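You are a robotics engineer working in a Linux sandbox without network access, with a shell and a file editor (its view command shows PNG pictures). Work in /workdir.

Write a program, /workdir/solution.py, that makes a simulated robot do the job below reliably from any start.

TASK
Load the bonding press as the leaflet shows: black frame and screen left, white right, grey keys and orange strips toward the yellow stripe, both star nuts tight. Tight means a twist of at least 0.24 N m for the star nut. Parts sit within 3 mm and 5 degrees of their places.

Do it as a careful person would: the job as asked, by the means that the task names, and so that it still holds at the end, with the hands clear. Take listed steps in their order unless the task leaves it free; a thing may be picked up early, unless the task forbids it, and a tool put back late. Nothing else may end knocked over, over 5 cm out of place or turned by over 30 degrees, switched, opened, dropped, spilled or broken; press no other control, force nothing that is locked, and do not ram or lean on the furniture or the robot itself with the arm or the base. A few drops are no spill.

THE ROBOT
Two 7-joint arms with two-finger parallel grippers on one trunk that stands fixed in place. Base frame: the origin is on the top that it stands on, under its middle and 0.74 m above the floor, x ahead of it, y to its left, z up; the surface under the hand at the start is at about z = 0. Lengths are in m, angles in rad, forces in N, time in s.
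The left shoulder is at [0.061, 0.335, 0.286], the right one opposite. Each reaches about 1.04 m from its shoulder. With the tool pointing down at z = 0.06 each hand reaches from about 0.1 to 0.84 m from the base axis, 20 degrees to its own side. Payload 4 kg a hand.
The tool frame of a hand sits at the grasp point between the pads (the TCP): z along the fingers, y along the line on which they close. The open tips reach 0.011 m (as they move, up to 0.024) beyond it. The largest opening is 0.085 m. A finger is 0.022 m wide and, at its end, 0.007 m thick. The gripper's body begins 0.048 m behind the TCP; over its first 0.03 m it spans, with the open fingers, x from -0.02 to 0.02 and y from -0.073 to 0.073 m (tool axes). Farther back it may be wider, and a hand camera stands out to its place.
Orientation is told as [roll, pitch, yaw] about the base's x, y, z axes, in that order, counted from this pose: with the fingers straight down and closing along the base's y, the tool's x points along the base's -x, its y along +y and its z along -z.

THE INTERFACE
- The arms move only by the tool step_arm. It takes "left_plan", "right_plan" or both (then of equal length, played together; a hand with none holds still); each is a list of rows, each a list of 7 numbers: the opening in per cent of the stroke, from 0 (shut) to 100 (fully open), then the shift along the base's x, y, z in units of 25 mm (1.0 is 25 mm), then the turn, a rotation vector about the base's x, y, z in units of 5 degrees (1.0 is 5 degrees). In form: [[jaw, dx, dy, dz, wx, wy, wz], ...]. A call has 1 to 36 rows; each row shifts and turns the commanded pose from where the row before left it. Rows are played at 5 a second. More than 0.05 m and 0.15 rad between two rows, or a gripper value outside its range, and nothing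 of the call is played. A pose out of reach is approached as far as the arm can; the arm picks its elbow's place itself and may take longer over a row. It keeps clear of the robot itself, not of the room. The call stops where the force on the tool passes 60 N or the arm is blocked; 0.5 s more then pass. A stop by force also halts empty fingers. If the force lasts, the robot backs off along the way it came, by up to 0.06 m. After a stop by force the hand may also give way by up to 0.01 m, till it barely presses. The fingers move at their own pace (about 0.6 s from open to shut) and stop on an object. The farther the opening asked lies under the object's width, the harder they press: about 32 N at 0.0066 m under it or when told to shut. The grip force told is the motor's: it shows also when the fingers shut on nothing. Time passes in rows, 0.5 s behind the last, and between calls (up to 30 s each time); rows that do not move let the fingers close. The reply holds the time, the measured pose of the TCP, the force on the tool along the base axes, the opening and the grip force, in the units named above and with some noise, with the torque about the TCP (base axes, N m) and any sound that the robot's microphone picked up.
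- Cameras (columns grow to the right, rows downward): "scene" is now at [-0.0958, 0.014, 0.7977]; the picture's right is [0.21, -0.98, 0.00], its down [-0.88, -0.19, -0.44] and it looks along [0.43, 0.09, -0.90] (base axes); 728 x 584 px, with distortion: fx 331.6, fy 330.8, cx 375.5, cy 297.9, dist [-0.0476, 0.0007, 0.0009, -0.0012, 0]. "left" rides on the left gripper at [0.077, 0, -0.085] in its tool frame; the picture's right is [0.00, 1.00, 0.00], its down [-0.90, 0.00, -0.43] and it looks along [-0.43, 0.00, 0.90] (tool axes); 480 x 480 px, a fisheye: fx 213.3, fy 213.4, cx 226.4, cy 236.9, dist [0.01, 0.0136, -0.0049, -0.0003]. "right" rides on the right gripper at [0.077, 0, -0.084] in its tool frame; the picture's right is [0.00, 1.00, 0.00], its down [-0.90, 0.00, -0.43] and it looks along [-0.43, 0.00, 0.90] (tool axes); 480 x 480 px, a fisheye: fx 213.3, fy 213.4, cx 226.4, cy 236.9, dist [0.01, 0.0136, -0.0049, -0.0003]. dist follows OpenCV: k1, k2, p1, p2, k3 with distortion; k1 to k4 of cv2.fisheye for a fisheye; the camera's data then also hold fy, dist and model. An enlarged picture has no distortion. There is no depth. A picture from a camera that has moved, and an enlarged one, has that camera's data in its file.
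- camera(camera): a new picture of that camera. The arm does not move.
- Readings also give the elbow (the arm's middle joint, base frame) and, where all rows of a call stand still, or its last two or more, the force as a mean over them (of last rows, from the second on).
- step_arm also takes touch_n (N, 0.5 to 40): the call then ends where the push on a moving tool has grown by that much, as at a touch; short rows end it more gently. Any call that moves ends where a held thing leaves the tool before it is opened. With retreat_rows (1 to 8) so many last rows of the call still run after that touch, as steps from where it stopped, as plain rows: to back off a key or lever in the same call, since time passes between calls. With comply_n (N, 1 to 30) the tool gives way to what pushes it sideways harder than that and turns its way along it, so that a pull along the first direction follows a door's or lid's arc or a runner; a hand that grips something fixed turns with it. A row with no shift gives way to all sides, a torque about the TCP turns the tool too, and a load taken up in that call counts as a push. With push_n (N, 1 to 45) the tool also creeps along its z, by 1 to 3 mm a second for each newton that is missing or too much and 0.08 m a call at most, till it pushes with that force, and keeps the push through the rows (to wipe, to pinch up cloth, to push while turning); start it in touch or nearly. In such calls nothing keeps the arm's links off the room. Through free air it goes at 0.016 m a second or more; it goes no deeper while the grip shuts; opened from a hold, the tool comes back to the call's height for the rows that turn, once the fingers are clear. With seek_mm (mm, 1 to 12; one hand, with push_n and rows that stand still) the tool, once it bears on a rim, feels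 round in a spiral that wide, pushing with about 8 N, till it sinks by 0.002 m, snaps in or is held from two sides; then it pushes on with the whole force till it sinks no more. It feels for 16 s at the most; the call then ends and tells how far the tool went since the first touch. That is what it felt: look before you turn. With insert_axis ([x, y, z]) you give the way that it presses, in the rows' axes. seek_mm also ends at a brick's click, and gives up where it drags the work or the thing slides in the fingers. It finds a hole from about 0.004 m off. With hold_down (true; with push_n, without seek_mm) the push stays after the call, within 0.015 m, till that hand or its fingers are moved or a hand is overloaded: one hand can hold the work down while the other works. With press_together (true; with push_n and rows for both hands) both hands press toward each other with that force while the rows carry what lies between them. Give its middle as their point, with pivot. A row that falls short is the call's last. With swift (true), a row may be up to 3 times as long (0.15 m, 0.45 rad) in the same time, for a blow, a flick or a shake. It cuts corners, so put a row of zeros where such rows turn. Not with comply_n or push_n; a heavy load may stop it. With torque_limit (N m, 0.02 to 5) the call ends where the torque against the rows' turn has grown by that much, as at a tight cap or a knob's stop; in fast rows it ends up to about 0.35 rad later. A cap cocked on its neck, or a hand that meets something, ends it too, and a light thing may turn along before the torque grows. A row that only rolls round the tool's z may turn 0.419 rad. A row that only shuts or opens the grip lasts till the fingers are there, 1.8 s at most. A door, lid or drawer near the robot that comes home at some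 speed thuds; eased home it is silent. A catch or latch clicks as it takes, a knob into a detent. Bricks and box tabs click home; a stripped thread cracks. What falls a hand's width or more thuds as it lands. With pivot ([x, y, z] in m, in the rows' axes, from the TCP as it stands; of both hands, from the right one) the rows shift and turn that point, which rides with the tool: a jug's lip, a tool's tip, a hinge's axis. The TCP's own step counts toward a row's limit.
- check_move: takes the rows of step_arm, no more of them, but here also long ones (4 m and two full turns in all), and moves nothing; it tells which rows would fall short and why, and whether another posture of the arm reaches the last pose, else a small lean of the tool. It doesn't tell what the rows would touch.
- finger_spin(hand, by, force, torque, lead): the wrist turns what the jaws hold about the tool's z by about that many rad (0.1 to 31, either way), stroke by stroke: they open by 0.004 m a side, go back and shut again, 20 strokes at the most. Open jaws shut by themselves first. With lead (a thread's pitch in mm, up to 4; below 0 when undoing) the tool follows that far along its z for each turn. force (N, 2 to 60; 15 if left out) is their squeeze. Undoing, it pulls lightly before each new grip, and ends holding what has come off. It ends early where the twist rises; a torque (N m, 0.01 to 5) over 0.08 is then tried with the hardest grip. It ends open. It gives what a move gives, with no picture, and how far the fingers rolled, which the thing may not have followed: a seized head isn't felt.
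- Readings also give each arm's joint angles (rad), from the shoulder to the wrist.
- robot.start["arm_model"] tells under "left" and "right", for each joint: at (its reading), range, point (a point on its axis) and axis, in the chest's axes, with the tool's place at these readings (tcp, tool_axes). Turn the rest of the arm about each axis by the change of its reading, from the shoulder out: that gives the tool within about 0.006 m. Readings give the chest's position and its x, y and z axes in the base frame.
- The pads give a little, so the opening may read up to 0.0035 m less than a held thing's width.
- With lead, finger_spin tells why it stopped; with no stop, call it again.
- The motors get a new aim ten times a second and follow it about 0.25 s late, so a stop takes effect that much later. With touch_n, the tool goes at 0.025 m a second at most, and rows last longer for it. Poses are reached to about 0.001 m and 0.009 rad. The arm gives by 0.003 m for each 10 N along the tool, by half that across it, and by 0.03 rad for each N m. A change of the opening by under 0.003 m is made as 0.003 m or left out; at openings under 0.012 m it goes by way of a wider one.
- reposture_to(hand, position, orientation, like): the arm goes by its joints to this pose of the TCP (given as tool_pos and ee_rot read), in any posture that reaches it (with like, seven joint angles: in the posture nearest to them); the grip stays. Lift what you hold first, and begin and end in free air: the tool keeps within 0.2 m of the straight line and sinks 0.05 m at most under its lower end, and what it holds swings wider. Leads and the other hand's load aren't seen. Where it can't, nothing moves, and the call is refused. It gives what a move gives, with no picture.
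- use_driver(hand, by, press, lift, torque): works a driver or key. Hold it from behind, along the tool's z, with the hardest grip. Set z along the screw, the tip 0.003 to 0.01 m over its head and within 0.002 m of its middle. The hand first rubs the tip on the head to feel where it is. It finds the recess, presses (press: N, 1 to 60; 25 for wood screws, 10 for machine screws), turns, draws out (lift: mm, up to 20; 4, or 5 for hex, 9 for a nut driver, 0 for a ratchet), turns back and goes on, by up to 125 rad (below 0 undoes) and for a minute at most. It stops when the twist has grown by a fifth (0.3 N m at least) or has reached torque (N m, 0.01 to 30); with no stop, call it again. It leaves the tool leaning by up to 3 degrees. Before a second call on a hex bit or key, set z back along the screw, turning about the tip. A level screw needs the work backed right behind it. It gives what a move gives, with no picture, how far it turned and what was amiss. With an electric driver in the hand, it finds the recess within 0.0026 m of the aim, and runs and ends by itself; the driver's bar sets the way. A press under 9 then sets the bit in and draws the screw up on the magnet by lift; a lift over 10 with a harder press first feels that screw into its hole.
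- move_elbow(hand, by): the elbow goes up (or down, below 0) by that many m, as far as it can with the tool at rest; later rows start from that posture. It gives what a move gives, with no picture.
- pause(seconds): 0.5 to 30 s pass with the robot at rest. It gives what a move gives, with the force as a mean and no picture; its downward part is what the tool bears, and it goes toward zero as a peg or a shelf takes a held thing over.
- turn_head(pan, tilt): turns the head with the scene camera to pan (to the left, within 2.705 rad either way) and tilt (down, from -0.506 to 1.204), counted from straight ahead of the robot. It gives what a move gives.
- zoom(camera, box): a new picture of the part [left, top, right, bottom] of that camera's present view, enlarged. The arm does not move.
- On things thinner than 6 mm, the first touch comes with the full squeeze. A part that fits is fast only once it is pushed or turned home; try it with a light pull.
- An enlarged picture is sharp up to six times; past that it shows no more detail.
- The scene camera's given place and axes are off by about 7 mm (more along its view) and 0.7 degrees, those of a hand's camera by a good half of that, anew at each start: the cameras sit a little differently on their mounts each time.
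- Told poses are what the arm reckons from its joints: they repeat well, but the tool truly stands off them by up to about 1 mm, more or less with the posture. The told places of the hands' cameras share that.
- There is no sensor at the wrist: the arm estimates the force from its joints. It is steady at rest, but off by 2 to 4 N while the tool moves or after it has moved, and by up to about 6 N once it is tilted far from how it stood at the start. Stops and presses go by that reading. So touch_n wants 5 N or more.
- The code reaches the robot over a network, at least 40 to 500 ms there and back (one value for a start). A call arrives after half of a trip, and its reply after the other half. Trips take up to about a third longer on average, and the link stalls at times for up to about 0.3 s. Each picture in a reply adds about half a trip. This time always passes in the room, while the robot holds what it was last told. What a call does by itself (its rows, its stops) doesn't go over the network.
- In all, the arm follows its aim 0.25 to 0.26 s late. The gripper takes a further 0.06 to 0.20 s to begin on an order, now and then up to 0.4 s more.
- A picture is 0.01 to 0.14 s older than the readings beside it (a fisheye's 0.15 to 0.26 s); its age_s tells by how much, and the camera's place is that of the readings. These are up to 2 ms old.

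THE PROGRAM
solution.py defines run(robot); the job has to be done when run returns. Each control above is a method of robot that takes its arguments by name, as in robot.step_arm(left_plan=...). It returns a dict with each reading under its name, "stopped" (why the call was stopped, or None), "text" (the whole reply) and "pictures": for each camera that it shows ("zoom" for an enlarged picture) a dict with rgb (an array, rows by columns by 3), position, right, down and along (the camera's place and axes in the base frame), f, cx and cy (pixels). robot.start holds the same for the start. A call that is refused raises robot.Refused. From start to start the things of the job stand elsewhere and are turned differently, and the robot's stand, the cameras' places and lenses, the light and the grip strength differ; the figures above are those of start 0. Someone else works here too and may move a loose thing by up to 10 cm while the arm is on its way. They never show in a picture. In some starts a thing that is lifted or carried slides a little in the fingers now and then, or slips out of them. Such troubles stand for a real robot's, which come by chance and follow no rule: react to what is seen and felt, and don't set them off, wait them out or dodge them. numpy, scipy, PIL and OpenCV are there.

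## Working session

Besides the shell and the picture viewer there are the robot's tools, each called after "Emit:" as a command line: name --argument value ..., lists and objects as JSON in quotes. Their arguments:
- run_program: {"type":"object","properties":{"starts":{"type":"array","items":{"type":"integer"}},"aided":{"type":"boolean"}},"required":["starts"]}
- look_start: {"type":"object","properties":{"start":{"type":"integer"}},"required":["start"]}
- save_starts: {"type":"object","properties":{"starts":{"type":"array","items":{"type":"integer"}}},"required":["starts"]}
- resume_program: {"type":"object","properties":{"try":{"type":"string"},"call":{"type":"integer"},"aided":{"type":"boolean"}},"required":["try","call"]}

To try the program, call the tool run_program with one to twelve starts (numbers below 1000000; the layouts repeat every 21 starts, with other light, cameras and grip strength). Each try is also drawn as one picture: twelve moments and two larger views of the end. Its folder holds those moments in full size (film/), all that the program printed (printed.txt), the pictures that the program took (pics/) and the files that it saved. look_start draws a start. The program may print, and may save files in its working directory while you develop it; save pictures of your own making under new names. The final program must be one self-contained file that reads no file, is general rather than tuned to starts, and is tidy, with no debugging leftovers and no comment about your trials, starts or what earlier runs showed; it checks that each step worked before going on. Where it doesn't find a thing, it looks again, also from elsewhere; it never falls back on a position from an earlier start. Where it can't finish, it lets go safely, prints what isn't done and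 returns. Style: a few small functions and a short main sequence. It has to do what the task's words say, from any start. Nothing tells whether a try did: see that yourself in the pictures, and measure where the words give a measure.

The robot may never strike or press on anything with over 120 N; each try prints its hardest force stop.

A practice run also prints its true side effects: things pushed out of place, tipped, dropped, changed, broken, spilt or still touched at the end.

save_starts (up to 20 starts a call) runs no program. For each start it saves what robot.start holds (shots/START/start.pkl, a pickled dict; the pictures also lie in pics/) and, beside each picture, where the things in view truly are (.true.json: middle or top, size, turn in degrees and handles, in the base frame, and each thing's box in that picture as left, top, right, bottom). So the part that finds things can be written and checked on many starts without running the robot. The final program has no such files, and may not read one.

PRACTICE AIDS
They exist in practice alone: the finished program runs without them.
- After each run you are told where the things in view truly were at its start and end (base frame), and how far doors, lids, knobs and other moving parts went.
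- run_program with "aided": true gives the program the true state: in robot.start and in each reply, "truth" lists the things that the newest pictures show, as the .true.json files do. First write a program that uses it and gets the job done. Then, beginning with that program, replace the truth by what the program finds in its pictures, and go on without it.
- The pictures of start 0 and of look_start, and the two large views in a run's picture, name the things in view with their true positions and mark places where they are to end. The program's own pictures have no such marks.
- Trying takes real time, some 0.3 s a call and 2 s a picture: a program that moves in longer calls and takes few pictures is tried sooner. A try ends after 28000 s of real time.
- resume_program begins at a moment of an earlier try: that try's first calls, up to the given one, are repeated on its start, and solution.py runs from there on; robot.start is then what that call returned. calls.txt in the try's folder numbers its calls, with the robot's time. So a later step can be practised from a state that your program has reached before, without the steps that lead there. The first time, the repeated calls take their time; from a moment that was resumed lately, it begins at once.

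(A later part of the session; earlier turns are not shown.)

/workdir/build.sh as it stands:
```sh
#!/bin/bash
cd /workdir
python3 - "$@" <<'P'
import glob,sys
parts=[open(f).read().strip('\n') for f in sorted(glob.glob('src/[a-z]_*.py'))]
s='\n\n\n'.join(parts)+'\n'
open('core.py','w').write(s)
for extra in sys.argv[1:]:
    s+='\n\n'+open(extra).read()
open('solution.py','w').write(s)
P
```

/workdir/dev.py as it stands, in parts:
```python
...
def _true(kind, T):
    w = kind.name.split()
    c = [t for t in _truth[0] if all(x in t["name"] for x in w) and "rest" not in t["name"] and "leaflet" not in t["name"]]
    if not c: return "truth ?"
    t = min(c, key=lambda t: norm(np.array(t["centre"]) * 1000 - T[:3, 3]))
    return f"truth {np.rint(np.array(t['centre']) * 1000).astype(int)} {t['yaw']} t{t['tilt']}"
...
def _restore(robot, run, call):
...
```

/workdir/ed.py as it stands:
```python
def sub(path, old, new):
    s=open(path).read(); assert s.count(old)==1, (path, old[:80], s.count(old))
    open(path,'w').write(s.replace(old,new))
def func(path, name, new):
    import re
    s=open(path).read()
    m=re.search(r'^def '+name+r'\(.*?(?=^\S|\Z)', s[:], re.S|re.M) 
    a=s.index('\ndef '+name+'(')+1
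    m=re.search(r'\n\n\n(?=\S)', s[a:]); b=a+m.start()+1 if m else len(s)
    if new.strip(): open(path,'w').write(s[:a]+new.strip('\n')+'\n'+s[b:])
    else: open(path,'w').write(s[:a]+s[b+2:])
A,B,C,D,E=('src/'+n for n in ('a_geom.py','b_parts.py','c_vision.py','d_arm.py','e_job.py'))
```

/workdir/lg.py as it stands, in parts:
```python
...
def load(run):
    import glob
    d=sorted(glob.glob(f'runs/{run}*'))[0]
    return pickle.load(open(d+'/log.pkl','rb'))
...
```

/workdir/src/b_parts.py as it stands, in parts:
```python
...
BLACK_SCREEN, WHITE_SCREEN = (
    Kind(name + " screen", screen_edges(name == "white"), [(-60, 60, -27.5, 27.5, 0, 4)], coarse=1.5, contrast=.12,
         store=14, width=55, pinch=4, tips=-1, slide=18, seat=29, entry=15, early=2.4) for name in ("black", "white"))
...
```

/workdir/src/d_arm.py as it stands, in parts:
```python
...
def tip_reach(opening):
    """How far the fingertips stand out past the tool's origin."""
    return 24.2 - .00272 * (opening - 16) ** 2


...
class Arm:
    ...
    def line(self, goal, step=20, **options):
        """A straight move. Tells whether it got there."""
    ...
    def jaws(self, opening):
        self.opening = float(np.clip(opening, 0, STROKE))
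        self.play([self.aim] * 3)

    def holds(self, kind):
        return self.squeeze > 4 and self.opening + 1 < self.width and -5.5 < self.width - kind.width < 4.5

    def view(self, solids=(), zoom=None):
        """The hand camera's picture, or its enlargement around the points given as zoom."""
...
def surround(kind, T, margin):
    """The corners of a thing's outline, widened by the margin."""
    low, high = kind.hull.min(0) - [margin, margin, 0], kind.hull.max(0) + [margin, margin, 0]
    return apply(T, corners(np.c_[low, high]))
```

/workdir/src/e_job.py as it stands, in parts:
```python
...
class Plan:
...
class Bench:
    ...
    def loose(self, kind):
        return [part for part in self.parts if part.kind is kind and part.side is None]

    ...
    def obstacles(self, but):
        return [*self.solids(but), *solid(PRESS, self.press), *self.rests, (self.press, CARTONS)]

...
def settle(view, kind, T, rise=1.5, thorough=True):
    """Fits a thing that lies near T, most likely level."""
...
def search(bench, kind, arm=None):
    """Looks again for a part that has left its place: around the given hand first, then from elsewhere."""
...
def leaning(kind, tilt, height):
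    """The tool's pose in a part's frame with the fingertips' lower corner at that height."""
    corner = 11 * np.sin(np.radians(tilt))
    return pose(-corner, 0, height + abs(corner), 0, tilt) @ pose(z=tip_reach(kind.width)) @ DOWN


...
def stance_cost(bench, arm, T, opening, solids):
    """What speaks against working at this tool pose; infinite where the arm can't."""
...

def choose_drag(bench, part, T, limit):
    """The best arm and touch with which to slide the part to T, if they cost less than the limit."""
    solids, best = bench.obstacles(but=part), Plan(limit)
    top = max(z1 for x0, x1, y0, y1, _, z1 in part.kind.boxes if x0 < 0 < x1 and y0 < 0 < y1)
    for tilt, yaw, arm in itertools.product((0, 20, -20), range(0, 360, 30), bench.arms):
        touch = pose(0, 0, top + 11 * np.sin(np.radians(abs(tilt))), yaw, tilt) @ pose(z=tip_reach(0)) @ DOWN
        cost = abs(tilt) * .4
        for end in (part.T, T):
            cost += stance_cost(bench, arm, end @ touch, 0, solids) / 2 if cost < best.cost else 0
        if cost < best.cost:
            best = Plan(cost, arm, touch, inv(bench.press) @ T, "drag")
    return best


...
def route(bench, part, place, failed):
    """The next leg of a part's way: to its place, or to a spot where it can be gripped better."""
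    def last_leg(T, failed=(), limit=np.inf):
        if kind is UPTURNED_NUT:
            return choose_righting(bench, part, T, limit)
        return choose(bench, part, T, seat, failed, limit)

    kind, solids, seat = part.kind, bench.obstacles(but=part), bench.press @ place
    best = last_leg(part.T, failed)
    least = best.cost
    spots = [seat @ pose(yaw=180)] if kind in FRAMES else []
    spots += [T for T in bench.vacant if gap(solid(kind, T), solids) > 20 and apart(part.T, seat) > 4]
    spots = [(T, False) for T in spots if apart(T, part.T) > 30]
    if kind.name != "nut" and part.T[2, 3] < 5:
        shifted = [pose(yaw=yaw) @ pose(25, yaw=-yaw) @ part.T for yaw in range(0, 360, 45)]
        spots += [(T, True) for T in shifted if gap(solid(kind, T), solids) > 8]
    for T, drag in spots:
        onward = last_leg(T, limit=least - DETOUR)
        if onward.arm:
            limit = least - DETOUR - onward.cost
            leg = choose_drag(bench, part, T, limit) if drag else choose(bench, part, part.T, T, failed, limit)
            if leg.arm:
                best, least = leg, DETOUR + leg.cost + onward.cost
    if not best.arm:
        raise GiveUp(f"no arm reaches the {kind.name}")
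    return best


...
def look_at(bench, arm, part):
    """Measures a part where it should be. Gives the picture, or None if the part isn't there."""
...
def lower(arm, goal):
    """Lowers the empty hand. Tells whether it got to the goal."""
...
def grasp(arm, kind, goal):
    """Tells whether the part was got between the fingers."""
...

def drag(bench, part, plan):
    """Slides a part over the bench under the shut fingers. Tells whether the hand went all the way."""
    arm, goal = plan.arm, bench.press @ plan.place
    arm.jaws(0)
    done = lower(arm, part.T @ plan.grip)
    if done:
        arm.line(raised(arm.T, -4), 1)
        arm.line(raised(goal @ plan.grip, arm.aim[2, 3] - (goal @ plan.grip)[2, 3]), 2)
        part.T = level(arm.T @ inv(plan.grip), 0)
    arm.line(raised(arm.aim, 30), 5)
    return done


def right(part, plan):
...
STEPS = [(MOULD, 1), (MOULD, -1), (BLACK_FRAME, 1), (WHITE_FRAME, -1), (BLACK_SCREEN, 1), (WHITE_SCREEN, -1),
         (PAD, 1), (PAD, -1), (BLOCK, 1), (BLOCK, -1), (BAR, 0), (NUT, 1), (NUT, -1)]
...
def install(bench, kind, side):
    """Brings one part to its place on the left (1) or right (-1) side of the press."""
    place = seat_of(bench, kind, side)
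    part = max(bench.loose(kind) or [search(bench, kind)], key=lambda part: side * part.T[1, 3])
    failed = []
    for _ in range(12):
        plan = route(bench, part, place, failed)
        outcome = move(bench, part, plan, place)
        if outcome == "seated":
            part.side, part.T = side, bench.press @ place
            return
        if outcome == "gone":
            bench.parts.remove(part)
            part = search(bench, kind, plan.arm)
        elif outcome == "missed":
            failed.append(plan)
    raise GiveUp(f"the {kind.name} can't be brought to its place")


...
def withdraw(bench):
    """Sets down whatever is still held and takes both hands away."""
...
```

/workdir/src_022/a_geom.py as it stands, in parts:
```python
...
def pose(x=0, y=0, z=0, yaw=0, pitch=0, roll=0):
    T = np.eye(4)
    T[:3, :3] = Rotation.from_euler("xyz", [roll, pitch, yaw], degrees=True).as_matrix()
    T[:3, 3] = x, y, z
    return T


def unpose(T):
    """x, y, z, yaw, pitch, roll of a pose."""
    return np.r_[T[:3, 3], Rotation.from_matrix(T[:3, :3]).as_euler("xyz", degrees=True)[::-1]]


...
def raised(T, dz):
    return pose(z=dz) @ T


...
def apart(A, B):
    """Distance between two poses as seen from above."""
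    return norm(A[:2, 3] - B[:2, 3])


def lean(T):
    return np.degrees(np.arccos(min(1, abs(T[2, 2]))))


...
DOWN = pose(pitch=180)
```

```bash
cd /workdir && cat > x_lean.py <<'E'
def _run0(robot):
    bench, step = _restore(robot, "022_start3", 345)
    arm = bench.arms[0]; arm.aim = arm.T; bench.arms[1].aim = bench.arms[1].T; arm.opening = arm.width
    kind = WHITE_SCREEN; part = bench.loose(kind)[0]; part.T = pose(351.85, 324.04, 9.48, 4.57, -0.15, 19.3)
    for relief in RELIEFS:
        arm.opening = 65
        arm.line(raised(part.T @ leaning(kind, 0, kind.tips), 25))
        look_at(bench, arm, part)
        roll = unpose(part.T)[5]; s = np.sign(roll)
        grip = pose(0, -s * 27.5, 0, 0, 0, -s * relief) @ pose(0, s * 27.5) @ leaning(kind, 0, kind.tips)
        arm.line(raised(part.T @ grip, 15))
        ok = grasp(arm, kind, part.T @ grip)
        print("RELIEF", relief, ok, unpose(arm.T @ DOWN), unpose(part.T @ grip @ DOWN))
        if ok:
            held = inv(arm.T) @ part.T
            arm.line(raised(arm.aim, 30), 5); print("holds", arm.holds(kind), arm.width, arm.squeeze)
            if arm.holds(kind):
                v = arm.view(zoom=surround(kind, arm.T @ held, 20)); T, q = settle(v, kind, arm.T @ held); print("in hand", unpose(DOWN @ inv(arm.T) @ T), q, _true(kind, T))
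                arm.line(raised(arm.aim, -30), 2, touch_n=9)
            arm.jaws(65)
        arm.line(raised(arm.aim, 25), 5)
RELIEFS = (4, 7, 10, 13)
E
./build.sh dev.py x_lean.py
```

```text
(no output)
```

Emit:
resume_program --try "022_start3" --call 376 --aided true

```text
start 3: the program ran to its end; ended at 589 s after 40 calls; force stops 0; side effects: none; picture: runs/023_start3/film.png
truly, at the start (base frame, m): alignment mould middle [0.341, 0.68, 0.014], turned 84.0 degrees; black phone frame middle [0.234, 0.361, 0.017], turned -81.0 degrees; black front screen middle [0.364, 0.476, 0.016], turned 99.0 degrees; silicone pad middle [0.19, -0.053, 0.017], turned -116.0 degrees; pressure block middle [0.408, -0.293, 0.01], turned -119.0 degrees; alignment mould middle [0.244, -0.351, 0.014], turned 60.0 degrees; white phone frame middle [0.22, 0.454, 0.017], turned 99.0 degrees; white front screen middle [0.379, 0.383, 0.016], turned -81.0 degrees; silicone pad middle [0.15, -0.138, 0.017], turned -116.0 degrees; pressure block middle [0.457, -0.145, 0.01], turned -90.0 degrees; bridge bar middle [0.403, 0.137, 0.006], turned -76.0 degrees; star nut middle [0.362, 0.58, 0.01], turned 135.0 degrees; star nut middle [0.428, -0.046, 0.01], turned 99.0 degrees; press leaflet middle [0.564, 0.153, 0.133], turned -89.0 degrees; ribbed mat rest middle [0.17, -0.095, 0.007], turned -116.0 degrees; sealed cragfil carton middle [0.621, -0.155, 0.052], turned -89.0 degrees
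truly, at the end (base frame, m): alignment mould middle [0.258, 0.202, 0.03], turned 90.0 degrees; black phone frame middle [0.258, 0.202, 0.027], turned -90.0 degrees; black front screen middle [0.258, 0.201, 0.031], turned -90.0 degrees; silicone pad middle [0.19, -0.053, 0.017], turned -116.0 degrees; pressure block middle [0.408, -0.293, 0.01], turned -119.0 degrees; alignment mould middle [0.258, 0.098, 0.03], turned 90.0 degrees; white phone frame middle [0.259, 0.098, 0.027], turned -90.0 degrees; white front screen middle [0.354, 0.32, 0.01], turned -87.0 degrees; silicone pad middle [0.15, -0.138, 0.017], turned -116.0 degrees; pressure block middle [0.457, -0.145, 0.01], turned -90.0 degrees; bridge bar middle [0.403, 0.137, 0.006], turned -76.0 degrees; star nut middle [0.362, 0.58, 0.01], turned 135.0 degrees; star nut middle [0.428, -0.046, 0.01], turned 99.0 degrees; ribbed screen rest middle [0.296, 0.417, 0.007], turned -81.0 degrees; press leaflet middle [0.564, 0.153, 0.133], turned -89.0 degrees; sealed ampelvo carton middle [0.611, 0.46, 0.051], turned -92.0 degrees
  jaws 65: width 65.2 squeeze 0.0 z 28.6 F [-1.1, -0.8, 0.3] tq before -0.25
 [365] grasp -> False
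RELIEF 7 False [353.6  320.3   28.6    4.3   -0.29  11.29] [353.27 319.88  24.52   4.36  -0.05  11.36]
 [369] look_at <white screen [353.49 321.76   8.81   4.07  -0.14  18.26]> -> view q=1.00/2 #2 truth [354 321  10] -86.0 t18
      jaws 51: width 52.8 squeeze 9.6 z 29.5 F [-2.6, 7.3, 22.4] tq before 0.03
 [374] grasp -> True
RELIEF 10 True [353.6  325.2   29.5    4.18  -0.23   9.28] [353.58 320.13  23.01   4.07  -0.14   8.26]
holds False 50.4 0.0
      jaws 65: width 64.4 squeeze 0.1 z 50.8 F [-0.9, -0.8, 0.0] tq before -0.13
 [380] look_at <white screen [353.27 320.49   9.05   3.33  -0.    18.38]> -> view q=0.99/2 #3 truth [354 320  10] -86.0 t18
      touch [585.1, 383] 9 stopped in row 9 ( of 9 z 0.0282 [-0.4, -1.4, 3.5] lower
 [384] grasp -> False
RELIEF 13 False [354.   321.6   26.9    3.38  -0.4    6.02] [353.3  319.98  21.94   3.33  -0.     5.38]
END [588.5, 385] real 17 s cpu 1
```

```bash
cd /workdir && grep -v '^$' runs/023_start3/printed.txt | cut -c1-170; python3 lg.py 023_start3 a 2 1.3 0 0 3
```

```text
 [350] look_at <white screen [352.09 324.03   9.27   4.52  -0.14  19.14]> -> view q=1.00/2 #0 truth [353 324  11] -85.0 t19
   STOP [549.2, 355] step_arm stopped in row 3 (left hand): the held thing left the tool; the commanded pose is now the measured one
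      jaws 51: width 50.8 squeeze 11.9 z 30.4 F [0.1, 1.6, 11.7] tq before -0.04
      jaws 65: width 65.2 squeeze 0.0 z 32.0 F [-0.9, -0.7, -0.3] tq before -0.01
 [356] grasp -> False
RELIEF 4 False [352.8  320.5   32.     4.7   -0.4   14.78] [352.39 319.62  25.84   4.52  -0.14  15.14]
 [360] look_at <white screen [353.06 322.76   9.08   4.36  -0.05  18.36]> -> view q=1.00/2 #1 truth [353 323  10] -86.0 t18
   STOP [561.5, 364] step_arm stopped in row 3 (left hand): the held thing left the tool; the commanded pose is now the measured one
      jaws 51: width 51.2 squeeze 0.1 z 29.6 F [-1.0, 0.1, 2.1] tq before -0.06
      jaws 65: width 65.2 squeeze 0.0 z 28.6 F [-1.1, -0.8, 0.3] tq before -0.25
 [365] grasp -> False
RELIEF 7 False [353.6  320.3   28.6    4.3   -0.29  11.29] [353.27 319.88  24.52   4.36  -0.05  11.36]
 [369] look_at <white screen [353.49 321.76   8.81   4.07  -0.14  18.26]> -> view q=1.00/2 #2 truth [354 321  10] -86.0 t18
      jaws 51: width 52.8 squeeze 9.6 z 29.5 F [-2.6, 7.3, 22.4] tq before 0.03
 [374] grasp -> True
RELIEF 10 True [353.6  325.2   29.5    4.18  -0.23   9.28] [353.58 320.13  23.01   4.07  -0.14   8.26]
holds False 50.4 0.0
      jaws 65: width 64.4 squeeze 0.1 z 50.8 F [-0.9, -0.8, 0.0] tq before -0.13
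 [380] look_at <white screen [353.27 320.49   9.05   3.33  -0.    18.38]> -> view q=0.99/2 #3 truth [354 320  10] -86.0 t18
      touch [585.1, 383] 9 stopped in row 9 ( of 9 z 0.0282 [-0.4, -1.4, 3.5] lower
 [384] grasp -> False
RELIEF 13 False [354.   321.6   26.9    3.38  -0.4    6.02] [353.3  319.98  21.94   3.33  -0.     5.38]
END [588.5, 385] real 17 s cpu 1
```

View /workdir/view/a.png

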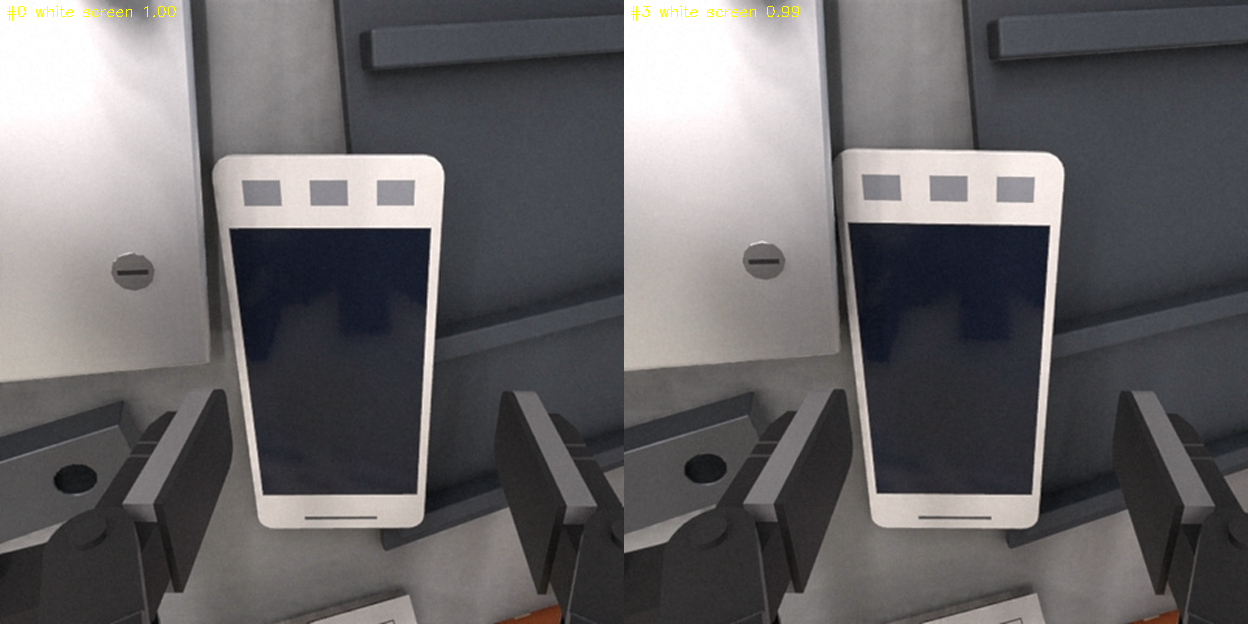

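```bash
cd /workdir && cat > x_lean.py <<'E'
def _run0(robot):
    bench, step = _restore(robot, "022_start3", 345)
    arm = bench.arms[0]; arm.aim = arm.T; bench.arms[1].aim = bench.arms[1].T; arm.opening = arm.width
    kind = WHITE_SCREEN; part = bench.loose(kind)[0]; part.T = pose(351.85, 324.04, 9.48, 4.57, -0.15, 19.3)
    look_at(bench, arm, part)
    up = -np.r_[part.T[:2, 2], 0] / norm(part.T[:2, 2])
    touch = pose(*12 * up @ part.T[:3, :3] * [1, 1, 0] + [0, 0, 4]) @ pose(z=tip_reach(0)) @ DOWN
    arm.line(raised(part.T @ touch, 12)); arm.jaws(0)
    print(lower(arm, part.T @ touch), unpose(arm.T @ DOWN))
    arm.line(pose(*35 * up) @ arm.aim, 1.5, push_n=10)
    print(unpose(arm.T @ DOWN), arm.reply["text"][:600])
    arm.line(raised(arm.aim, 30), 5); print(unpose(arm.T @ DOWN), unpose(arm.aim @ DOWN))
    arm.opening = 79; arm.line(raised(arm.aim, 30), 5);  print(unpose(arm.T @ DOWN), unpose(arm.aim @ DOWN))
    bench.parts.remove(part); part = search(bench, kind, arm); print(_true(kind, part.T))
E
./build.sh dev.py x_lean.py
```

```text
(no output)
```

Emit:
resume_program --try "022_start3" --call 376 --aided true

```text
start 3: the program ran to its end; ended at 562 s after 17 calls; force stops 0; side effects: none; picture: runs/024_start3/film.png
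truly, at the start (base frame, m): alignment mould middle [0.341, 0.68, 0.014], turned 84.0 degrees; black phone frame middle [0.234, 0.361, 0.017], turned -81.0 degrees; black front screen middle [0.364, 0.476, 0.016], turned 99.0 degrees; silicone pad middle [0.19, -0.053, 0.017], turned -116.0 degrees; pressure block middle [0.408, -0.293, 0.01], turned -119.0 degrees; alignment mould middle [0.244, -0.351, 0.014], turned 60.0 degrees; white phone frame middle [0.22, 0.454, 0.017], turned 99.0 degrees; white front screen middle [0.379, 0.383, 0.016], turned -81.0 degrees; silicone pad middle [0.15, -0.138, 0.017], turned -116.0 degrees; pressure block middle [0.457, -0.145, 0.01], turned -90.0 degrees; bridge bar middle [0.403, 0.137, 0.006], turned -76.0 degrees; star nut middle [0.362, 0.58, 0.01], turned 135.0 degrees; star nut middle [0.428, -0.046, 0.01], turned 99.0 degrees; press leaflet middle [0.564, 0.153, 0.133], turned -89.0 degrees; ribbed mat rest middle [0.17, -0.095, 0.007], turned -116.0 degrees; sealed cragfil carton middle [0.621, -0.155, 0.052], turned -89.0 degrees
truly, at the end (base frame, m): alignment mould middle [0.258, 0.202, 0.03], turned 90.0 degrees; black phone frame middle [0.258, 0.202, 0.027], turned -90.0 degrees; black front screen middle [0.258, 0.201, 0.031], turned -90.0 degrees; silicone pad middle [0.19, -0.053, 0.017], turned -116.0 degrees; pressure block middle [0.408, -0.293, 0.01], turned -119.0 degrees; alignment mould middle [0.258, 0.098, 0.03], turned 90.0 degrees; white phone frame middle [0.259, 0.098, 0.027], turned -90.0 degrees; white front screen middle [0.351, 0.357, 0.016], turned -85.0 degrees; silicone pad middle [0.15, -0.138, 0.017], turned -116.0 degrees; pressure block middle [0.457, -0.145, 0.01],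 turned -90.0 degrees; bridge bar middle [0.403, 0.137, 0.006], turned -76.0 degrees; star nut middle [0.362, 0.58, 0.01], turned 135.0 degrees; star nut middle [0.428, -0.046, 0.01], turned 99.0 degrees; ribbed screen rest middle [0.296, 0.418, 0.007], turned -81.0 degrees; press leaflet middle [0.564, 0.153, 0.133], turned -89.0 degrees; sealed ampelvo carton middle [0.611, 0.46, 0.051], turned -92.0 degrees
0.3607, 0.0404]
left_ee_rot: [0.333, -0.005, 0.077]
left_wrist_force: [-2.6, -3.8, 8.7]
left_torque: [0.18, -0.35, -0.07]
left_grip_width: 0.0
left_gripper_force: 29.3
left_joint angles: [0.215, 0.578, -0.019, 2.325, 0.799, 0.468, 2.073]
left_elbow: [0.2861, 0.2861, 0.638]
right_tool_pos: [0.3205, -0.3405, 0.2498]
right_ee_rot: [-0.004, 0.005, -3.138]
right_wrist_force: [-2.8, 1.2, 1.5]
right_torque: [-0.42, -0.2, -0.34]
right_grip_width: 0.0788
right_gripper_force: 0.1
right_joint angles: [0.487, -0.068, 0.506, 2.115, 0.033, 1.08, 0.009]
right_elbow: [0.0
[349.3  361.9   68.3    4.53  -0.29  19.19] [349.3  361.9   68.3    4.53  -0.29  19.19]
[349.1  361.7   98.6    4.47  -0.23  19.31] [349.3  361.9   98.3    4.53  -0.29  19.19]
 [362] detect left white screen -> [<white screen [350.1  356.93  14.24   4.51   2.31   0.09]>] q=1.00/35 #2
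 [362] search white screen -> <white screen [350.1  356.93  14.24   4.51   2.31   0.09]>
truth [351 357  16] -85.0 t2
END [561.4, 362] real 11 s cpu 2
```

```bash
cd /workdir && grep -v '^$' runs/024_start3/printed.txt | cut -c1-170 | head -30
```

```text
 [349] look_at <white screen [351.75 323.98   9.26   4.56  -0.16  18.98]> -> view q=1.00/2 #0 truth [353 324  11] -85.0 t19
      jaws 0: width 0.0 squeeze 29.8 z 51.5 F [0.2, -0.6, 1.3] tq before -0.12
True [351.6  325.6   39.1    4.7   -0.    19.08]
[349.7  360.7   40.4    4.41  -0.29  19.08] time_s: 552.0
left_tool_pos: [0.3497, 0.3607, 0.0404]
left_ee_rot: [0.333, -0.005, 0.077]
left_wrist_force: [-2.6, -3.8, 8.7]
left_torque: [0.18, -0.35, -0.07]
left_grip_width: 0.0
left_gripper_force: 29.3
left_joint angles: [0.215, 0.578, -0.019, 2.325, 0.799, 0.468, 2.073]
left_elbow: [0.2861, 0.2861, 0.638]
right_tool_pos: [0.3205, -0.3405, 0.2498]
right_ee_rot: [-0.004, 0.005, -3.138]
right_wrist_force: [-2.8, 1.2, 1.5]
right_torque: [-0.42, -0.2, -0.34]
right_grip_width: 0.0788
right_gripper_force: 0.1
right_joint angles: [0.487, -0.068, 0.506, 2.115, 0.033, 1.08, 0.009]
right_elbow: [0.0
[349.3  361.9   68.3    4.53  -0.29  19.19] [349.3  361.9   68.3    4.53  -0.29  19.19]
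[349.1  361.7   98.6    4.47  -0.23  19.31] [349.3  361.9   98.3    4.53  -0.29  19.19]
 [362] detect left white screen -> [<white screen [350.1  356.93  14.24   4.51   2.31   0.09]>] q=1.00/35 #2
 [362] search white screen -> <white screen [350.1  356.93  14.24   4.51   2.31   0.09]>
truth [351 357  16] -85.0 t2
END [561.4, 362] real 11 s cpu 2
```

```bash
cd /workdir && python3 - <<'E'
from ed import *
func(E,'choose_drag','''
def choose_drag(bench, part, T, limit=np.inf, aside=(0, 0)):
    """The best arm and touch with which to slide the part to T, if they cost less than the limit."""
    solids, best = bench.obstacles(but=part), Plan(limit)
    top = max(z1 for x0, x1, y0, y1, _, z1 in part.kind.boxes if x0 < 0 < x1 and y0 < 0 < y1)
    for tilt, yaw, arm in itertools.product((0, 20, -20), range(0, 360, 30), bench.arms):
        touch = pose(*aside, top + 11 * np.sin(np.radians(abs(tilt))), yaw, tilt) @ pose(z=tip_reach(0)) @ DOWN
        cost = abs(tilt) * .4
        for end in (part.T, T):
            cost += stance_cost(bench, arm, end @ touch, 0, solids) / 2 if cost < best.cost else 0
        if cost < best.cost:
            best = Plan(cost, arm, touch, inv(bench.press) @ T, "drag")
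    return best


def choose_levelling(bench, part, sense):
    """A slide of a leaning part onto (1) or off (-1) the thing that it leans on."""
    way = sense * np.r_[-part.T[:2, 2], 0] / norm(part.T[:2, 2])
    return choose_drag(bench, part, pose(*35 * way) @ part.T, aside=10 * way @ part.T[:3, :2])
''')
sub(E,'''    best = last_leg(part.T, failed)
    least = best.cost
''','''    if len(failed) in (2, 5) and lean(part.T) > 8 and kind.name != "nut":
        slide = choose_levelling(bench, part, 1 if len(failed) == 2 else -1)
        if slide.arm:
            return slide
    best = last_leg(part.T, failed)
    least = best.cost
''')
func(E,'drag','''
def drag(bench, part, plan):
    """Slides a part along under the shut fingers. Tells whether it went, level, all the way."""
    arm = plan.arm
    arm.jaws(0)
    done = lower(arm, part.T @ plan.grip)
    if done:
        arm.line(arm.aim, push_n=12)
        arm.line(pose(*(bench.press @ plan.place - part.T)[:2, 3]) @ arm.aim, 1.5, push_n=12)
        part.T = arm.T @ inv(plan.grip)
    arm.line(raised(arm.aim, 30), 5)
    return done and lean(part.T) < 8
''')
sub(E,'''    failed = []
    for _ in range(12):
        plan = route(bench, part, place, failed)
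''','''    failed = []
    for _ in range(16):
        plan, before = route(bench, part, place, failed), part.T
''')
sub(E,'''        elif outcome == "missed":
            failed.append(plan)''','''        if outcome == "missed" or outcome == "gone" and apart(part.T, before) < 12:
            failed.append(plan)''')
E
cat > x_resume.py <<'E'
def _run0(robot):
    bench, step = _restore(robot, *RESUME[:2])
    for a in bench.arms:
        if len(RESUME) > 2: a.aim, a.opening = a.T, a.width
    try:
        if len(RESUME) > 2:
            kind, side = STEPS[step]
            bench.parts.remove(max(bench.loose(kind), key=lambda part: side * part.T[1, 3])); search(bench, kind, bench.arms[RESUME[2]])
        for kind, side in STEPS[step:]: install(bench, kind, side)
        print("The press is loaded")
    except GiveUp as e: print("Stopped", e)
    withdraw(bench)
E
grep -n "==\|STOP" runs/020_start11/printed.txt | tail -8 | cut -c1-150; grep -A14 "== nut 1" runs/020_start11/printed.txt | cut -c1-170; python3 -c "
import pickle;L=pickle.load(open('runs/020_start11/log.pkl','rb'));s=L['states'][max(L['states'])];print(s['parts'][0].keys(),s['extra'].keys())"
```

```text
104:== white screen -1 at call [426.6, 268]
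125:== pad 1 at call [493.0, 311]
142:== pad -1 at call [534.4, 343]
159:== block 1 at call [586.4, 377]
176:== block -1 at call [629.4, 410]
193:== bar 0 at call [674.2, 442]
210:== nut 1 at call [722.0, 474]
217:   STOP [757.8, 490] step_arm stopped in row 22 (left hand): the held thing left the tool; the commanded pose is now the measured one
== nut 1 at call [722.0, 474]
 [474] route <nut [188.4  352.94  -1.2  -15.22  -0.01  -0.  ]> -> <left cost 14 grip [   6.69   11.58   32.41 -120.    -35.      0.  ] to [ 135.   90.    0. -150.]>
 [482] look_at <nut [190.13 351.74   1.1  -15.28   0.01  -0.  ]> -> view q=0.93/1 #127 truth [191 352  10] 15.0 t0
 [485] look_at <nut [191.19 352.26   2.26 -15.64   0.03  -0.06]> -> view q=0.84/2 #128 truth [191 352  10] 15.0 t0
 [485] approach -> there
      jaws 23: width 35.1 squeeze 25.1 z 34.8 F [-0.8, -3.3, 0.9] tq before -0.09
 [488] grasp -> True
   STOP [757.8, 490] step_arm stopped in row 22 (left hand): the held thing left the tool; the commanded pose is now the measured one
 [490] set_in -> False
      jaws 42: width 42.4 squeeze 0.1 z 133.0 F [0.4, -2.8, 0.8] tq before 0.07
 [562] detect left nut -> [[362.03  54.62  -7.43  27.31   0.    -0.01]] q=0.67/79 #160
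 [562] search nut -> <nut [362.03  54.62  -7.43  27.31   0.    -0.01]>
 [562] route <nut [362.03  54.62  -7.43  27.31   0.    -0.01]> -> <left cost 38 grip [ 0.    0.   30.45  0.   -0.    0.  ] to [  0.  122.4  70.   -0. ]>
 [567] look_at <nut [362.6   53.59  -6.11  27.12   0.01   0.01]> -> view q=0.73/54 #161 truth [363  53  10] 117.0 t180
 [570] look_at <nut [363.09  53.74  -6.05  27.21   0.03   0.01]> -> view q=0.59/54 #162 truth [363  53  10] 117.0 t180
dict_keys(['kind', 'T', 'side', 'offset']) dict_keys(['vacant', 'rests', 'head'])
```

```bash
cd /workdir && echo 'RESUME = ("020_start11", 474, 0)' > x_cfg.py && ./build.sh dev.py x_cfg.py x_resume.py && sed -n 488,496p runs/020_start11/calls.txt
```

```text
488 750.7 s step_arm
489 752.4 s step_arm
490 757.8 s step_arm
491 759.3 s step_arm
492 761.2 s step_arm
493 762.3 s step_arm
494 763.2 s step_arm
495 764.4 s pause
496 764.5 s camera
```

Emit:
resume_program --try "020_start11" --call 493 --aided true

```text
start 11: the program ran to its end; ended at 1365 s after 293 calls; force stops 0; side effects: none; picture: runs/025_start11/film.png
truly, at the start (base frame, m): alignment mould middle [0.257, 0.474, 0.014], turned -113.0 degrees; black phone frame middle [0.229, 0.152, 0.017], turned -91.0 degrees; black front screen middle [0.377, 0.242, 0.016], turned 89.0 degrees; silicone pad middle [0.233, -0.278, 0.017], turned -92.0 degrees; pressure block middle [0.388, -0.263, 0.01], turned -90.0 degrees; alignment mould middle [0.147, -0.538, 0.014], turned 152.0 degrees; white phone frame middle [0.231, 0.246, 0.017], turned 89.0 degrees; white front screen middle [0.375, 0.148, 0.016], turned -91.0 degrees; silicone pad middle [0.229, -0.372, 0.017], turned -92.0 degrees; pressure block middle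 [0.387, -0.424, 0.01], turned 165.0 degrees; bridge bar middle [0.405, -0.075, 0.006], turned -93.0 degrees; star nut middle [0.191, 0.352, 0.01], turned 15.0 degrees; star nut middle [0.482, -0.484, 0.01], turned 41.0 degrees; sealed cragfil carton middle [0.621, -0.355, 0.052], turned -89.0 degrees; sealed cragfil carton middle [0.617, -0.485, 0.052], turned -92.0 degrees; press leaflet middle [0.592, -0.056, 0.133], turned -88.0 degrees
truly, at the end (base frame, m): alignment mould middle [0.258, 0.002, 0.03], turned -90.0 degrees; black phone frame middle [0.258, 0.002, 0.027], turned -90.0 degrees; black front screen middle [0.259, 0.002, 0.031], turned -90.0 degrees; silicone pad middle [0.259, 0.001, 0.035], turned -90.0 degrees; pressure block middle [0.259, 0.001, 0.048], turned -90.0 degrees; alignment mould middle [0.258, -0.102, 0.03], turned -90.0 degrees; white phone frame middle [0.259, -0.102, 0.027], turned -90.0 degrees; white front screen middle [0.259, -0.102, 0.031], turned -90.0 degrees; silicone pad middle [0.259, -0.101, 0.035], turned -90.0 degrees; pressure block middle [0.259, -0.102, 0.048], turned -90.0 degrees; bridge bar middle [0.259, -0.05, 0.064], turned -90.0 degrees; star nut middle [0.363, 0.053, 0.01], turned 117.0 degrees; star nut middle [0.258, 0.072, 0.08], turned 63.0 degrees; ribbed mat rest middle [0.231, -0.325, 0.007], turned -92.0 degrees; ribbed screen rest middle [0.3, 0.197, 0.007], turned -91.0 degrees; sealed cragfil carton middle [0.617, -0.485, 0.052], turned -92.0 degrees
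24, -1.337, 2.169, 1.011, 1.031, 2.883] [0.2, -0.38, -0.05] None
   SPIN [1067.1, 555] 10.088 6 [0.2572, 0.0724, 0.106] [0.517, 0.436, -0.545, 2.169, 0.412, 0.642, 0.44] [0.29, -0.11, -0.16] the twist at the wrist rose to the torque asked for
      jaws 0: width 34.8 squeeze 25.3 z 106.1 F [-2.3, -1.8, 1.0] tq before 0.0
      jaws 48: width 48.1 squeeze 0.0 z 106.2 F [-0.8, 0.0, 0.5] tq before 0.28
 [563] resists -> True q=0.73/10 #22 truth [258  72  80] 63.0 t0 [34.4, 34.3, 34.2, 34.2, 34.3, 33.4, 33.5, 33.5, 33.5, 33.5]
      jaws 42: width 41.6 squeeze 0.0 z 106.2 F [-0.8, 0.0, 0.4] tq before -0.04
 [568] look_at <nut [257.59  73.1   70.1   33.52   0.02  -0.01]> -> view q=0.67/108 #23 truth [258  72  80] 63.0 t0
 [570] sight -> [257.51 -49.71   0.21   0.16   0.    -0.01] q=0.84/1 #23
 [570] inspect -> seated truth [258  72  80] 63.0 t0 lies [  0.43   0.39  -0.08 -26.65   0.    -0.01]
== nut -1 at call [1087.1, 570]
Stopped the nut wasn't found
END [1365.4, 767] real 331 s cpu 103
```

```bash
cd /workdir && grep -v '^$' runs/025_start11/printed.txt | sed 's/  */ /g' | cut -c1-190 | head -70
```

```text
 [491] detect left nut -> [<UPnut [362.89 52.89 0.27 27.15 -0.02 0.02]>] q=0.70/257 #6
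 [491] search nut -> <UPnut [362.89 52.89 0.27 27.15 -0.02 0.02]>
== nut 1 at call [779.2, 491]
 [491] route <nut [ 483.92 -485.43 -0.65 10.94 0. 0. ]> -> <right cost 8 grip [ -3.19 0. 32.37 180. 15. 0. ] to [135. 0. 0. 90.]>
 [496] look_at <nut [ 481.21 -483.76 0.21 10.97 -0.02 -0.01]> -> view q=0.86/1 #7 truth [ 482 -484 10] 41.0 t0
 [499] look_at <nut [ 481.3 -483.56 0.35 11.03 -0.03 -0.01]> -> view q=0.87/1 #8 truth [ 482 -484 10] 41.0 t0
 [499] approach -> there
 jaws 23: width 35.1 squeeze 24.9 z 32.8 F [1.3, 0.2, 0.1] tq before -0.09
 [502] grasp -> True
 [511] in_hand -> [[ -5.24 -0.61 31.95 0.21 -14.92 -179.61], [view, view]] q=0.85/1 #9
 [511] sight -> [255.96 -50.6 0.05 0.09 -0.01 0. ] q=0.44/1 #9
 [516] in_hand -> [[ -5.21 -0.75 31.96 0.22 -14.87 -179.54], [view, view]] q=0.87/1 #11
 [516] sight -> [256.88 -50.73 0.02 0.27 -0. 0.01] q=0.40/1 #11
 touch [825.8, 518] 9 stopped in row 22 of 22 z 0.0329 [1.3, -0.8, 0.5] bear_down
 [518] bear_down -> True short 0.6
 [518] set_in -> True
 jaws 42: width 42.4 squeeze 0.1 z 32.9 F [1.4, -0.6, 0.2] tq before -0.04
 [523] look_at <nut [392.31 -47.89 -0.05 90.22 -0.02 -0.01]> -> view q=0.88/1 #13 truth [393 -48 10] 120.0 t0
 [525] sight -> [257. -50.56 -0.29 0.21 -0.01 -0. ] q=0.64/1 #13
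 [525] inspect -> astray truth [393 -48 10] 120.0 t0 lies [ 135.31 -120.22 -69.77 -29.99 0.01 0.03]
 [525] route <nut [392.31 -47.89 -0.05 90.22 -0.02 -0.01]> -> <left cost 0 grip [ 0. 0. 30.32 0. -0. 0. ] to [ 0. 122.4 70. 60. ]>
 [531] look_at <nut [391.84 -46.76 0.21 90.23 0.04 0.01]> -> view q=0.90/1 #15 truth [393 -48 10] 120.0 t0
 [534] look_at <nut [392.1 -46.64 0.53 90.34 0.05 0.01]> -> view q=0.92/1 #16 truth [393 -48 10] 120.0 t0
 [534] approach -> there
 jaws 23: width 35.1 squeeze 24.5 z 31.4 F [-0.1, -1.4, -0.7] tq before -0.1
 [537] grasp -> True
 [545] in_hand -> [[ 0.23 0.11 30.32 179.46 -0.58 179.9 ], [view, view]] q=0.73/1 #17
 [545] sight -> [257.45 -49.52 0.34 0.2 0. -0. ] q=0.90/1 #17
 [550] in_hand -> [[ 0.24 0.01 30.31 179.73 -0.64 179.64], [view, view]] q=0.66/30 #19
 [550] sight -> [257.61 -49.63 0.55 0.23 0. 0.01] q=0.85/1 #19
 [552] bear_down -> True short 0.2
 [552] set_in -> True
 SPIN [941.4, 553] 15.359 6 [0.2578, 0.0722, 0.1078] [0.073, 0.827, -1.333, 2.154, 0.988, 1.038, 2.916] [0.11, -0.3, -0.04] None
 SPIN [1001.2, 554] 12.566 5 [0.2574, 0.0723, 0.1069] [0.077, 0.824, -1.337, 2.169, 1.011, 1.031, 2.883] [0.2, -0.38, -0.05] None
 SPIN [1067.1, 555] 10.088 6 [0.2572, 0.0724, 0.106] [0.517, 0.436, -0.545, 2.169, 0.412, 0.642, 0.44] [0.29, -0.11, -0.16] the twist at the wrist rose to the torque asked for
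 jaws 0: width 34.8 squeeze 25.3 z 106.1 F [-2.3, -1.8, 1.0] tq before 0.0
 jaws 48: width 48.1 squeeze 0.0 z 106.2 F [-0.8, 0.0, 0.5] tq before 0.28
 [563] resists -> True q=0.73/10 #22 truth [258 72 80] 63.0 t0 [34.4, 34.3, 34.2, 34.2, 34.3, 33.4, 33.5, 33.5, 33.5, 33.5]
 jaws 42: width 41.6 squeeze 0.0 z 106.2 F [-0.8, 0.0, 0.4] tq before -0.04
 [568] look_at <nut [257.59 73.1 70.1 33.52 0.02 -0.01]> -> view q=0.67/108 #23 truth [258 72 80] 63.0 t0
 [570] sight -> [257.51 -49.71 0.21 0.16 0. -0.01] q=0.84/1 #23
 [570] inspect -> seated truth [258 72 80] 63.0 t0 lies [ 0.43 0.39 -0.08 -26.65 0. -0.01]
== nut -1 at call [1087.1, 570]
Stopped the nut wasn't found
END [1365.4, 767] real 331 s cpu 103
```

```bash
cd /workdir && python3 - <<'E'
from ed import *
sub(E,"if part.kind is kind and part.side is None]","if part.kind.name == kind.name and part.side is None]")
E
./build.sh dev.py x_cfg.py x_resume.py
```

```text
(no output)
```

Emit:
resume_program --try "020_start11" --call 493 --aided true

```text
start 11: the program ran to its end; ended at 1505 s after 209 calls; force stops 0; side effects: none; picture: runs/026_start11/film.png
truly, at the start (base frame, m): alignment mould middle [0.257, 0.474, 0.014], turned -113.0 degrees; black phone frame middle [0.229, 0.152, 0.017], turned -91.0 degrees; black front screen middle [0.377, 0.242, 0.016], turned 89.0 degrees; silicone pad middle [0.233, -0.278, 0.017], turned -92.0 degrees; pressure block middle [0.388, -0.263, 0.01], turned -90.0 degrees; alignment mould middle [0.147, -0.538, 0.014], turned 152.0 degrees; white phone frame middle [0.231, 0.246, 0.017], turned 89.0 degrees; white front screen middle [0.375, 0.148, 0.016], turned -91.0 degrees; silicone pad middle [0.229, -0.372, 0.017], turned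 -92.0 degrees; pressure block middle [0.387, -0.424, 0.01], turned 165.0 degrees; bridge bar middle [0.405, -0.075, 0.006], turned -93.0 degrees; star nut middle [0.191, 0.352, 0.01], turned 15.0 degrees; star nut middle [0.482, -0.484, 0.01], turned 41.0 degrees; sealed cragfil carton middle [0.621, -0.355, 0.052], turned -89.0 degrees; sealed cragfil carton middle [0.617, -0.485, 0.052], turned -92.0 degrees; press leaflet middle [0.592, -0.056, 0.133], turned -88.0 degrees
truly, at the end (base frame, m): alignment mould middle [0.258, 0.002, 0.03], turned -90.0 degrees; black phone frame middle [0.258, 0.002, 0.027], turned -90.0 degrees; black front screen middle [0.259, 0.002, 0.031], turned -90.0 degrees; silicone pad middle [0.259, 0.001, 0.035], turned -90.0 degrees; pressure block middle [0.259, 0.001, 0.048], turned -90.0 degrees; alignment mould middle [0.258, -0.102, 0.03], turned -90.0 degrees; white phone frame middle [0.259, -0.102, 0.027], turned -90.0 degrees; white front screen middle [0.259, -0.102, 0.031], turned -90.0 degrees; silicone pad middle [0.259, -0.101, 0.035], turned -90.0 degrees; pressure block middle [0.259, -0.102, 0.048], turned -90.0 degrees; bridge bar middle [0.259, -0.05, 0.064], turned -90.0 degrees; star nut middle [0.258, 0.072, 0.08], turned -116.0 degrees; star nut middle [0.258, -0.172, 0.08], turned 58.0 degrees; ribbed mat rest middle [0.231, -0.325, 0.007], turned -92.0 degrees; ribbed screen rest middle [0.3, 0.197, 0.007], turned -91.0 degrees; sealed cragfil carton middle [0.617, -0.485, 0.052], turned -92.0 degrees
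 12.566 5 [0.2574, -0.174, 0.1038] [0.723, 0.97, -0.967, 1.419, 0.836, 1.194, 2.904] [-0.07, -0.28, -0.13] None
   SPIN [1479.9, 666] 2.967 4 [0.2571, -0.1709, 0.1046] [1.079, 0.752, -0.209, 1.45, 0.185, 0.96, 0.082] [0.19, -0.05, 0.05] the twist at the wrist rose to the torque asked for
      jaws 0: width 34.1 squeeze 24.6 z 104.3 F [-1.4, -2.1, -1.7] tq before -0.09
      jaws 48: width 48.4 squeeze 0.1 z 104.2 F [-1.9, -2.5, -2.5] tq before 0.25
 [674] resists -> True q=0.78/10 #42 truth [ 258 -172   80] 58.0 t0 [28.7, 28.7, 28.8, 28.8, 28.2, 28.2, 28.1]
      jaws 42: width 42.4 squeeze 0.1 z 104.2 F [-1.9, -2.6, -2.6] tq before -0.07
 [679] look_at <nut [ 257.37 -171.     70.66  148.33    0.      0.03]> -> view q=0.85/1 #43 truth [ 258 -172   80] 58.0 t0
 [681] sight -> [256.83 -48.79   0.06   0.05   0.01  -0.01] q=0.79/1 #43
 [681] inspect -> seated truth [ 258 -172   80] 58.0 t0 lies [ 0.43  0.18  0.58 28.28  0.02 -0.01]
The press is loaded
END [1505.2, 683] real 274 s cpu 20
```

```bash
cd /workdir && grep -v '^$' runs/026_start11/printed.txt | sed 's/  */ /g' | cut -c1-190 | head -50
```

```text
 [487] detect left nut -> [<nut [362.69 52.13 -6.49 27.38 0.89 -0.79]>] q=0.63/489 #4
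 [489] detect left nut -> [<UPnut [362.67 52.83 0.13 27.19 -0.02 0.03]>] q=0.81/141 #5
 [489] search nut -> <UPnut [362.67 52.83 0.13 27.19 -0.02 0.03]>
== nut 1 at call [776.7, 489]
 [489] route <UPnut [362.67 52.83 0.13 27.19 -0.02 0.03]> -> <left cost 0 grip [ 0. 0. 36.69 0. -0. 0. ] to [135. 90. 0. 30.]>
 [494] look_at <UPnut [362.94 53.54 0.43 27.21 -0. 0.01]> -> view q=0.81/2 #6 truth [363 53 10] 117.0 t180
 [497] look_at <UPnut [363.3 53.85 0.75 27.23 -0.02 -0. ]> -> view q=0.75/108 #7 truth [363 53 10] 117.0 t180
 [497] approach -> there
 jaws 10: width 17.9 squeeze 19.9 z 36.8 F [-1.2, -2.2, 1.4] tq before 0.16
 [500] grasp -> True
 [507] in_hand -> [[ -0.05 0.02 36.37 -179.69 -0.16 179.71], [view, view]] q=0.93/1 #8
 [507] sight -> [257.89 -49.82 0.43 0.19 -0. 0.01] q=0.31/1 #8
 [512] in_hand -> [[ -0.04 -0.03 36.09 -179.67 -0.12 179.72], [view, view]] q=0.94/1 #10
 [512] sight -> [257.8 -50.08 0.82 0.12 -0.01 0.01] q=0.36/1 #10
 [514] bear_down -> True short -0.1
 [514] set_in -> True
 jaws 26: width 25.2 squeeze 0.0 z 36.8 F [-1.5, -0.5, 1.0] tq before 0.03
 [519] look_at <UPnut [392.16 40. 0.31 29.84 0.02 0.04]> -> view q=0.85/2 #12 truth [393 40 19] 120.0 t180
 [521] sight -> [257.48 -49.95 0.4 0.12 -0. 0.01] q=0.47/1 #12
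 [521] inspect -> astray truth [393 40 19] 120.0 t180 lies [134.88 -32.74 -70.1 29.71 0.03 0.03]
 [521] route <UPnut [392.16 40. 0.31 29.84 0.02 0.04]> -> <right cost 30 grip [ -0. -9.11 37.31 -90. 45. 0. ] to [135.28 89.06 0. -60.28] RIGHT>
 [529] look_at <UPnut [392.53 38.58 -0.1 29.75 -0.06 0.03]> -> view q=0.95/1 #14 truth [393 40 19] 120.0 t180
 [532] look_at <UPnut [392.51 38.41 0.21 29.75 -0.05 0.04]> -> view q=0.90/1 #15 truth [393 40 19] 120.0 t180
 [532] approach -> there
 jaws 10: width 17.9 squeeze 18.6 z 38.2 F [0.5, -0.3, -0.7] tq before 0.11
 jaws 48: width 48.1 squeeze 0.0 z 27.4 F [0.6, 0.8, 0.2] tq before -0.05
 jaws 30: width 34.3 squeeze 18.8 z 29.8 F [1.4, -1.1, -1.8] tq before 0.13
 jaws 48: width 47.6 squeeze 0.2 z 23.3 F [0.7, 2.1, 0.6] tq before 0.0
 [550] right -> True
 [550] route <nut [392.51 38.41 0. -30.25 0. 0. ]> -> <left cost 0 grip [ 0. 0. 30.32 60. -0. 0. ] to [ 0. 122.4 70. -60. ]>
 [557] look_at <nut [392.84 39.64 0.26 -41.19 0.02 -0.03]> -> view q=1.00/1 #16 truth [393 39 10] -71.0 t0
 [557] approach -> moved
 [557] route <nut [392.84 39.64 0.26 -41.19 0.02 -0.03]> -> <left cost 0 grip [ 0. 0. 30.32 -60. -0. 0. ] to [ 0. 122.4 70. -60. ]>
 [563] look_at <nut [392.2 38.64 0.2 -41.2 0.01 0.03]> -> view q=0.94/1 #17 truth [393 39 10] -71.0 t0
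 [566] look_at <nut [392.26 38.25 0.3 -41.13 0.02 0.03]> -> view q=0.98/1 #18 truth [393 39 10] -71.0 t0
 [566] approach -> there
 jaws 23: width 35.1 squeeze 25.0 z 30.7 F [-1.7, 0.1, 1.3] tq before 0.0
 [569] grasp -> True
 [576] in_hand -> [[ 0.32 -0. 29.98 120.24 -0.05 -179.87], [view, view]] q=0.89/1 #19
 [576] sight -> [257.79 -51.04 -0.08 0.15 0. 0.01] q=0.73/1 #19
 [581] in_hand -> [[ 0.39 -0.01 29.92 120.24 -0.11 -179.69], [view, view]] q=0.79/1 #21
 [581] sight -> [257.71 -51.09 0.02 0.08 0.01 0.01] q=0.64/1 #21
 touch [959.6, 583] 9 stopped in row 14 of 14 z 0.1088 [-3.4, -0.8, 2.3] bear_down
 [583] bear_down -> True short 0.8
 [583] set_in -> True
 SPIN [1026.0, 584] 17.977 6 [0.2577, 0.0725, 0.1062] [0.082, 0.777, -1.276, 2.168, 0.962, 0.969, 2.435] [0.06, -0.35, -0.03] None
 SPIN [1086.2, 585] 13.09 5 [0.2577, 0.0728, 0.1039] [0.056, 0.846, -1.354, 2.182, 1.035, 1.03, 2.88] [0.11, -0.24, 0.04] None
 SPIN [1138.4, 586] 6.946 5 [0.2571, 0.0724, 0.1034] [0.508, 0.431, -0.545, 2.196, 0.424, 0.599, 0.408] [0.09, -0.1, -0.06] the twist at the wrist rose to the torque asked for
 jaws 0: width 35.1 squeeze 24.6 z 103.6 F [-2.3, -1.2, -0.7] tq before -0.24
 jaws 48: width 48.1 squeeze 0.1 z 103.6 F [-1.7, -1.3, -0.8] tq before 0.27
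```

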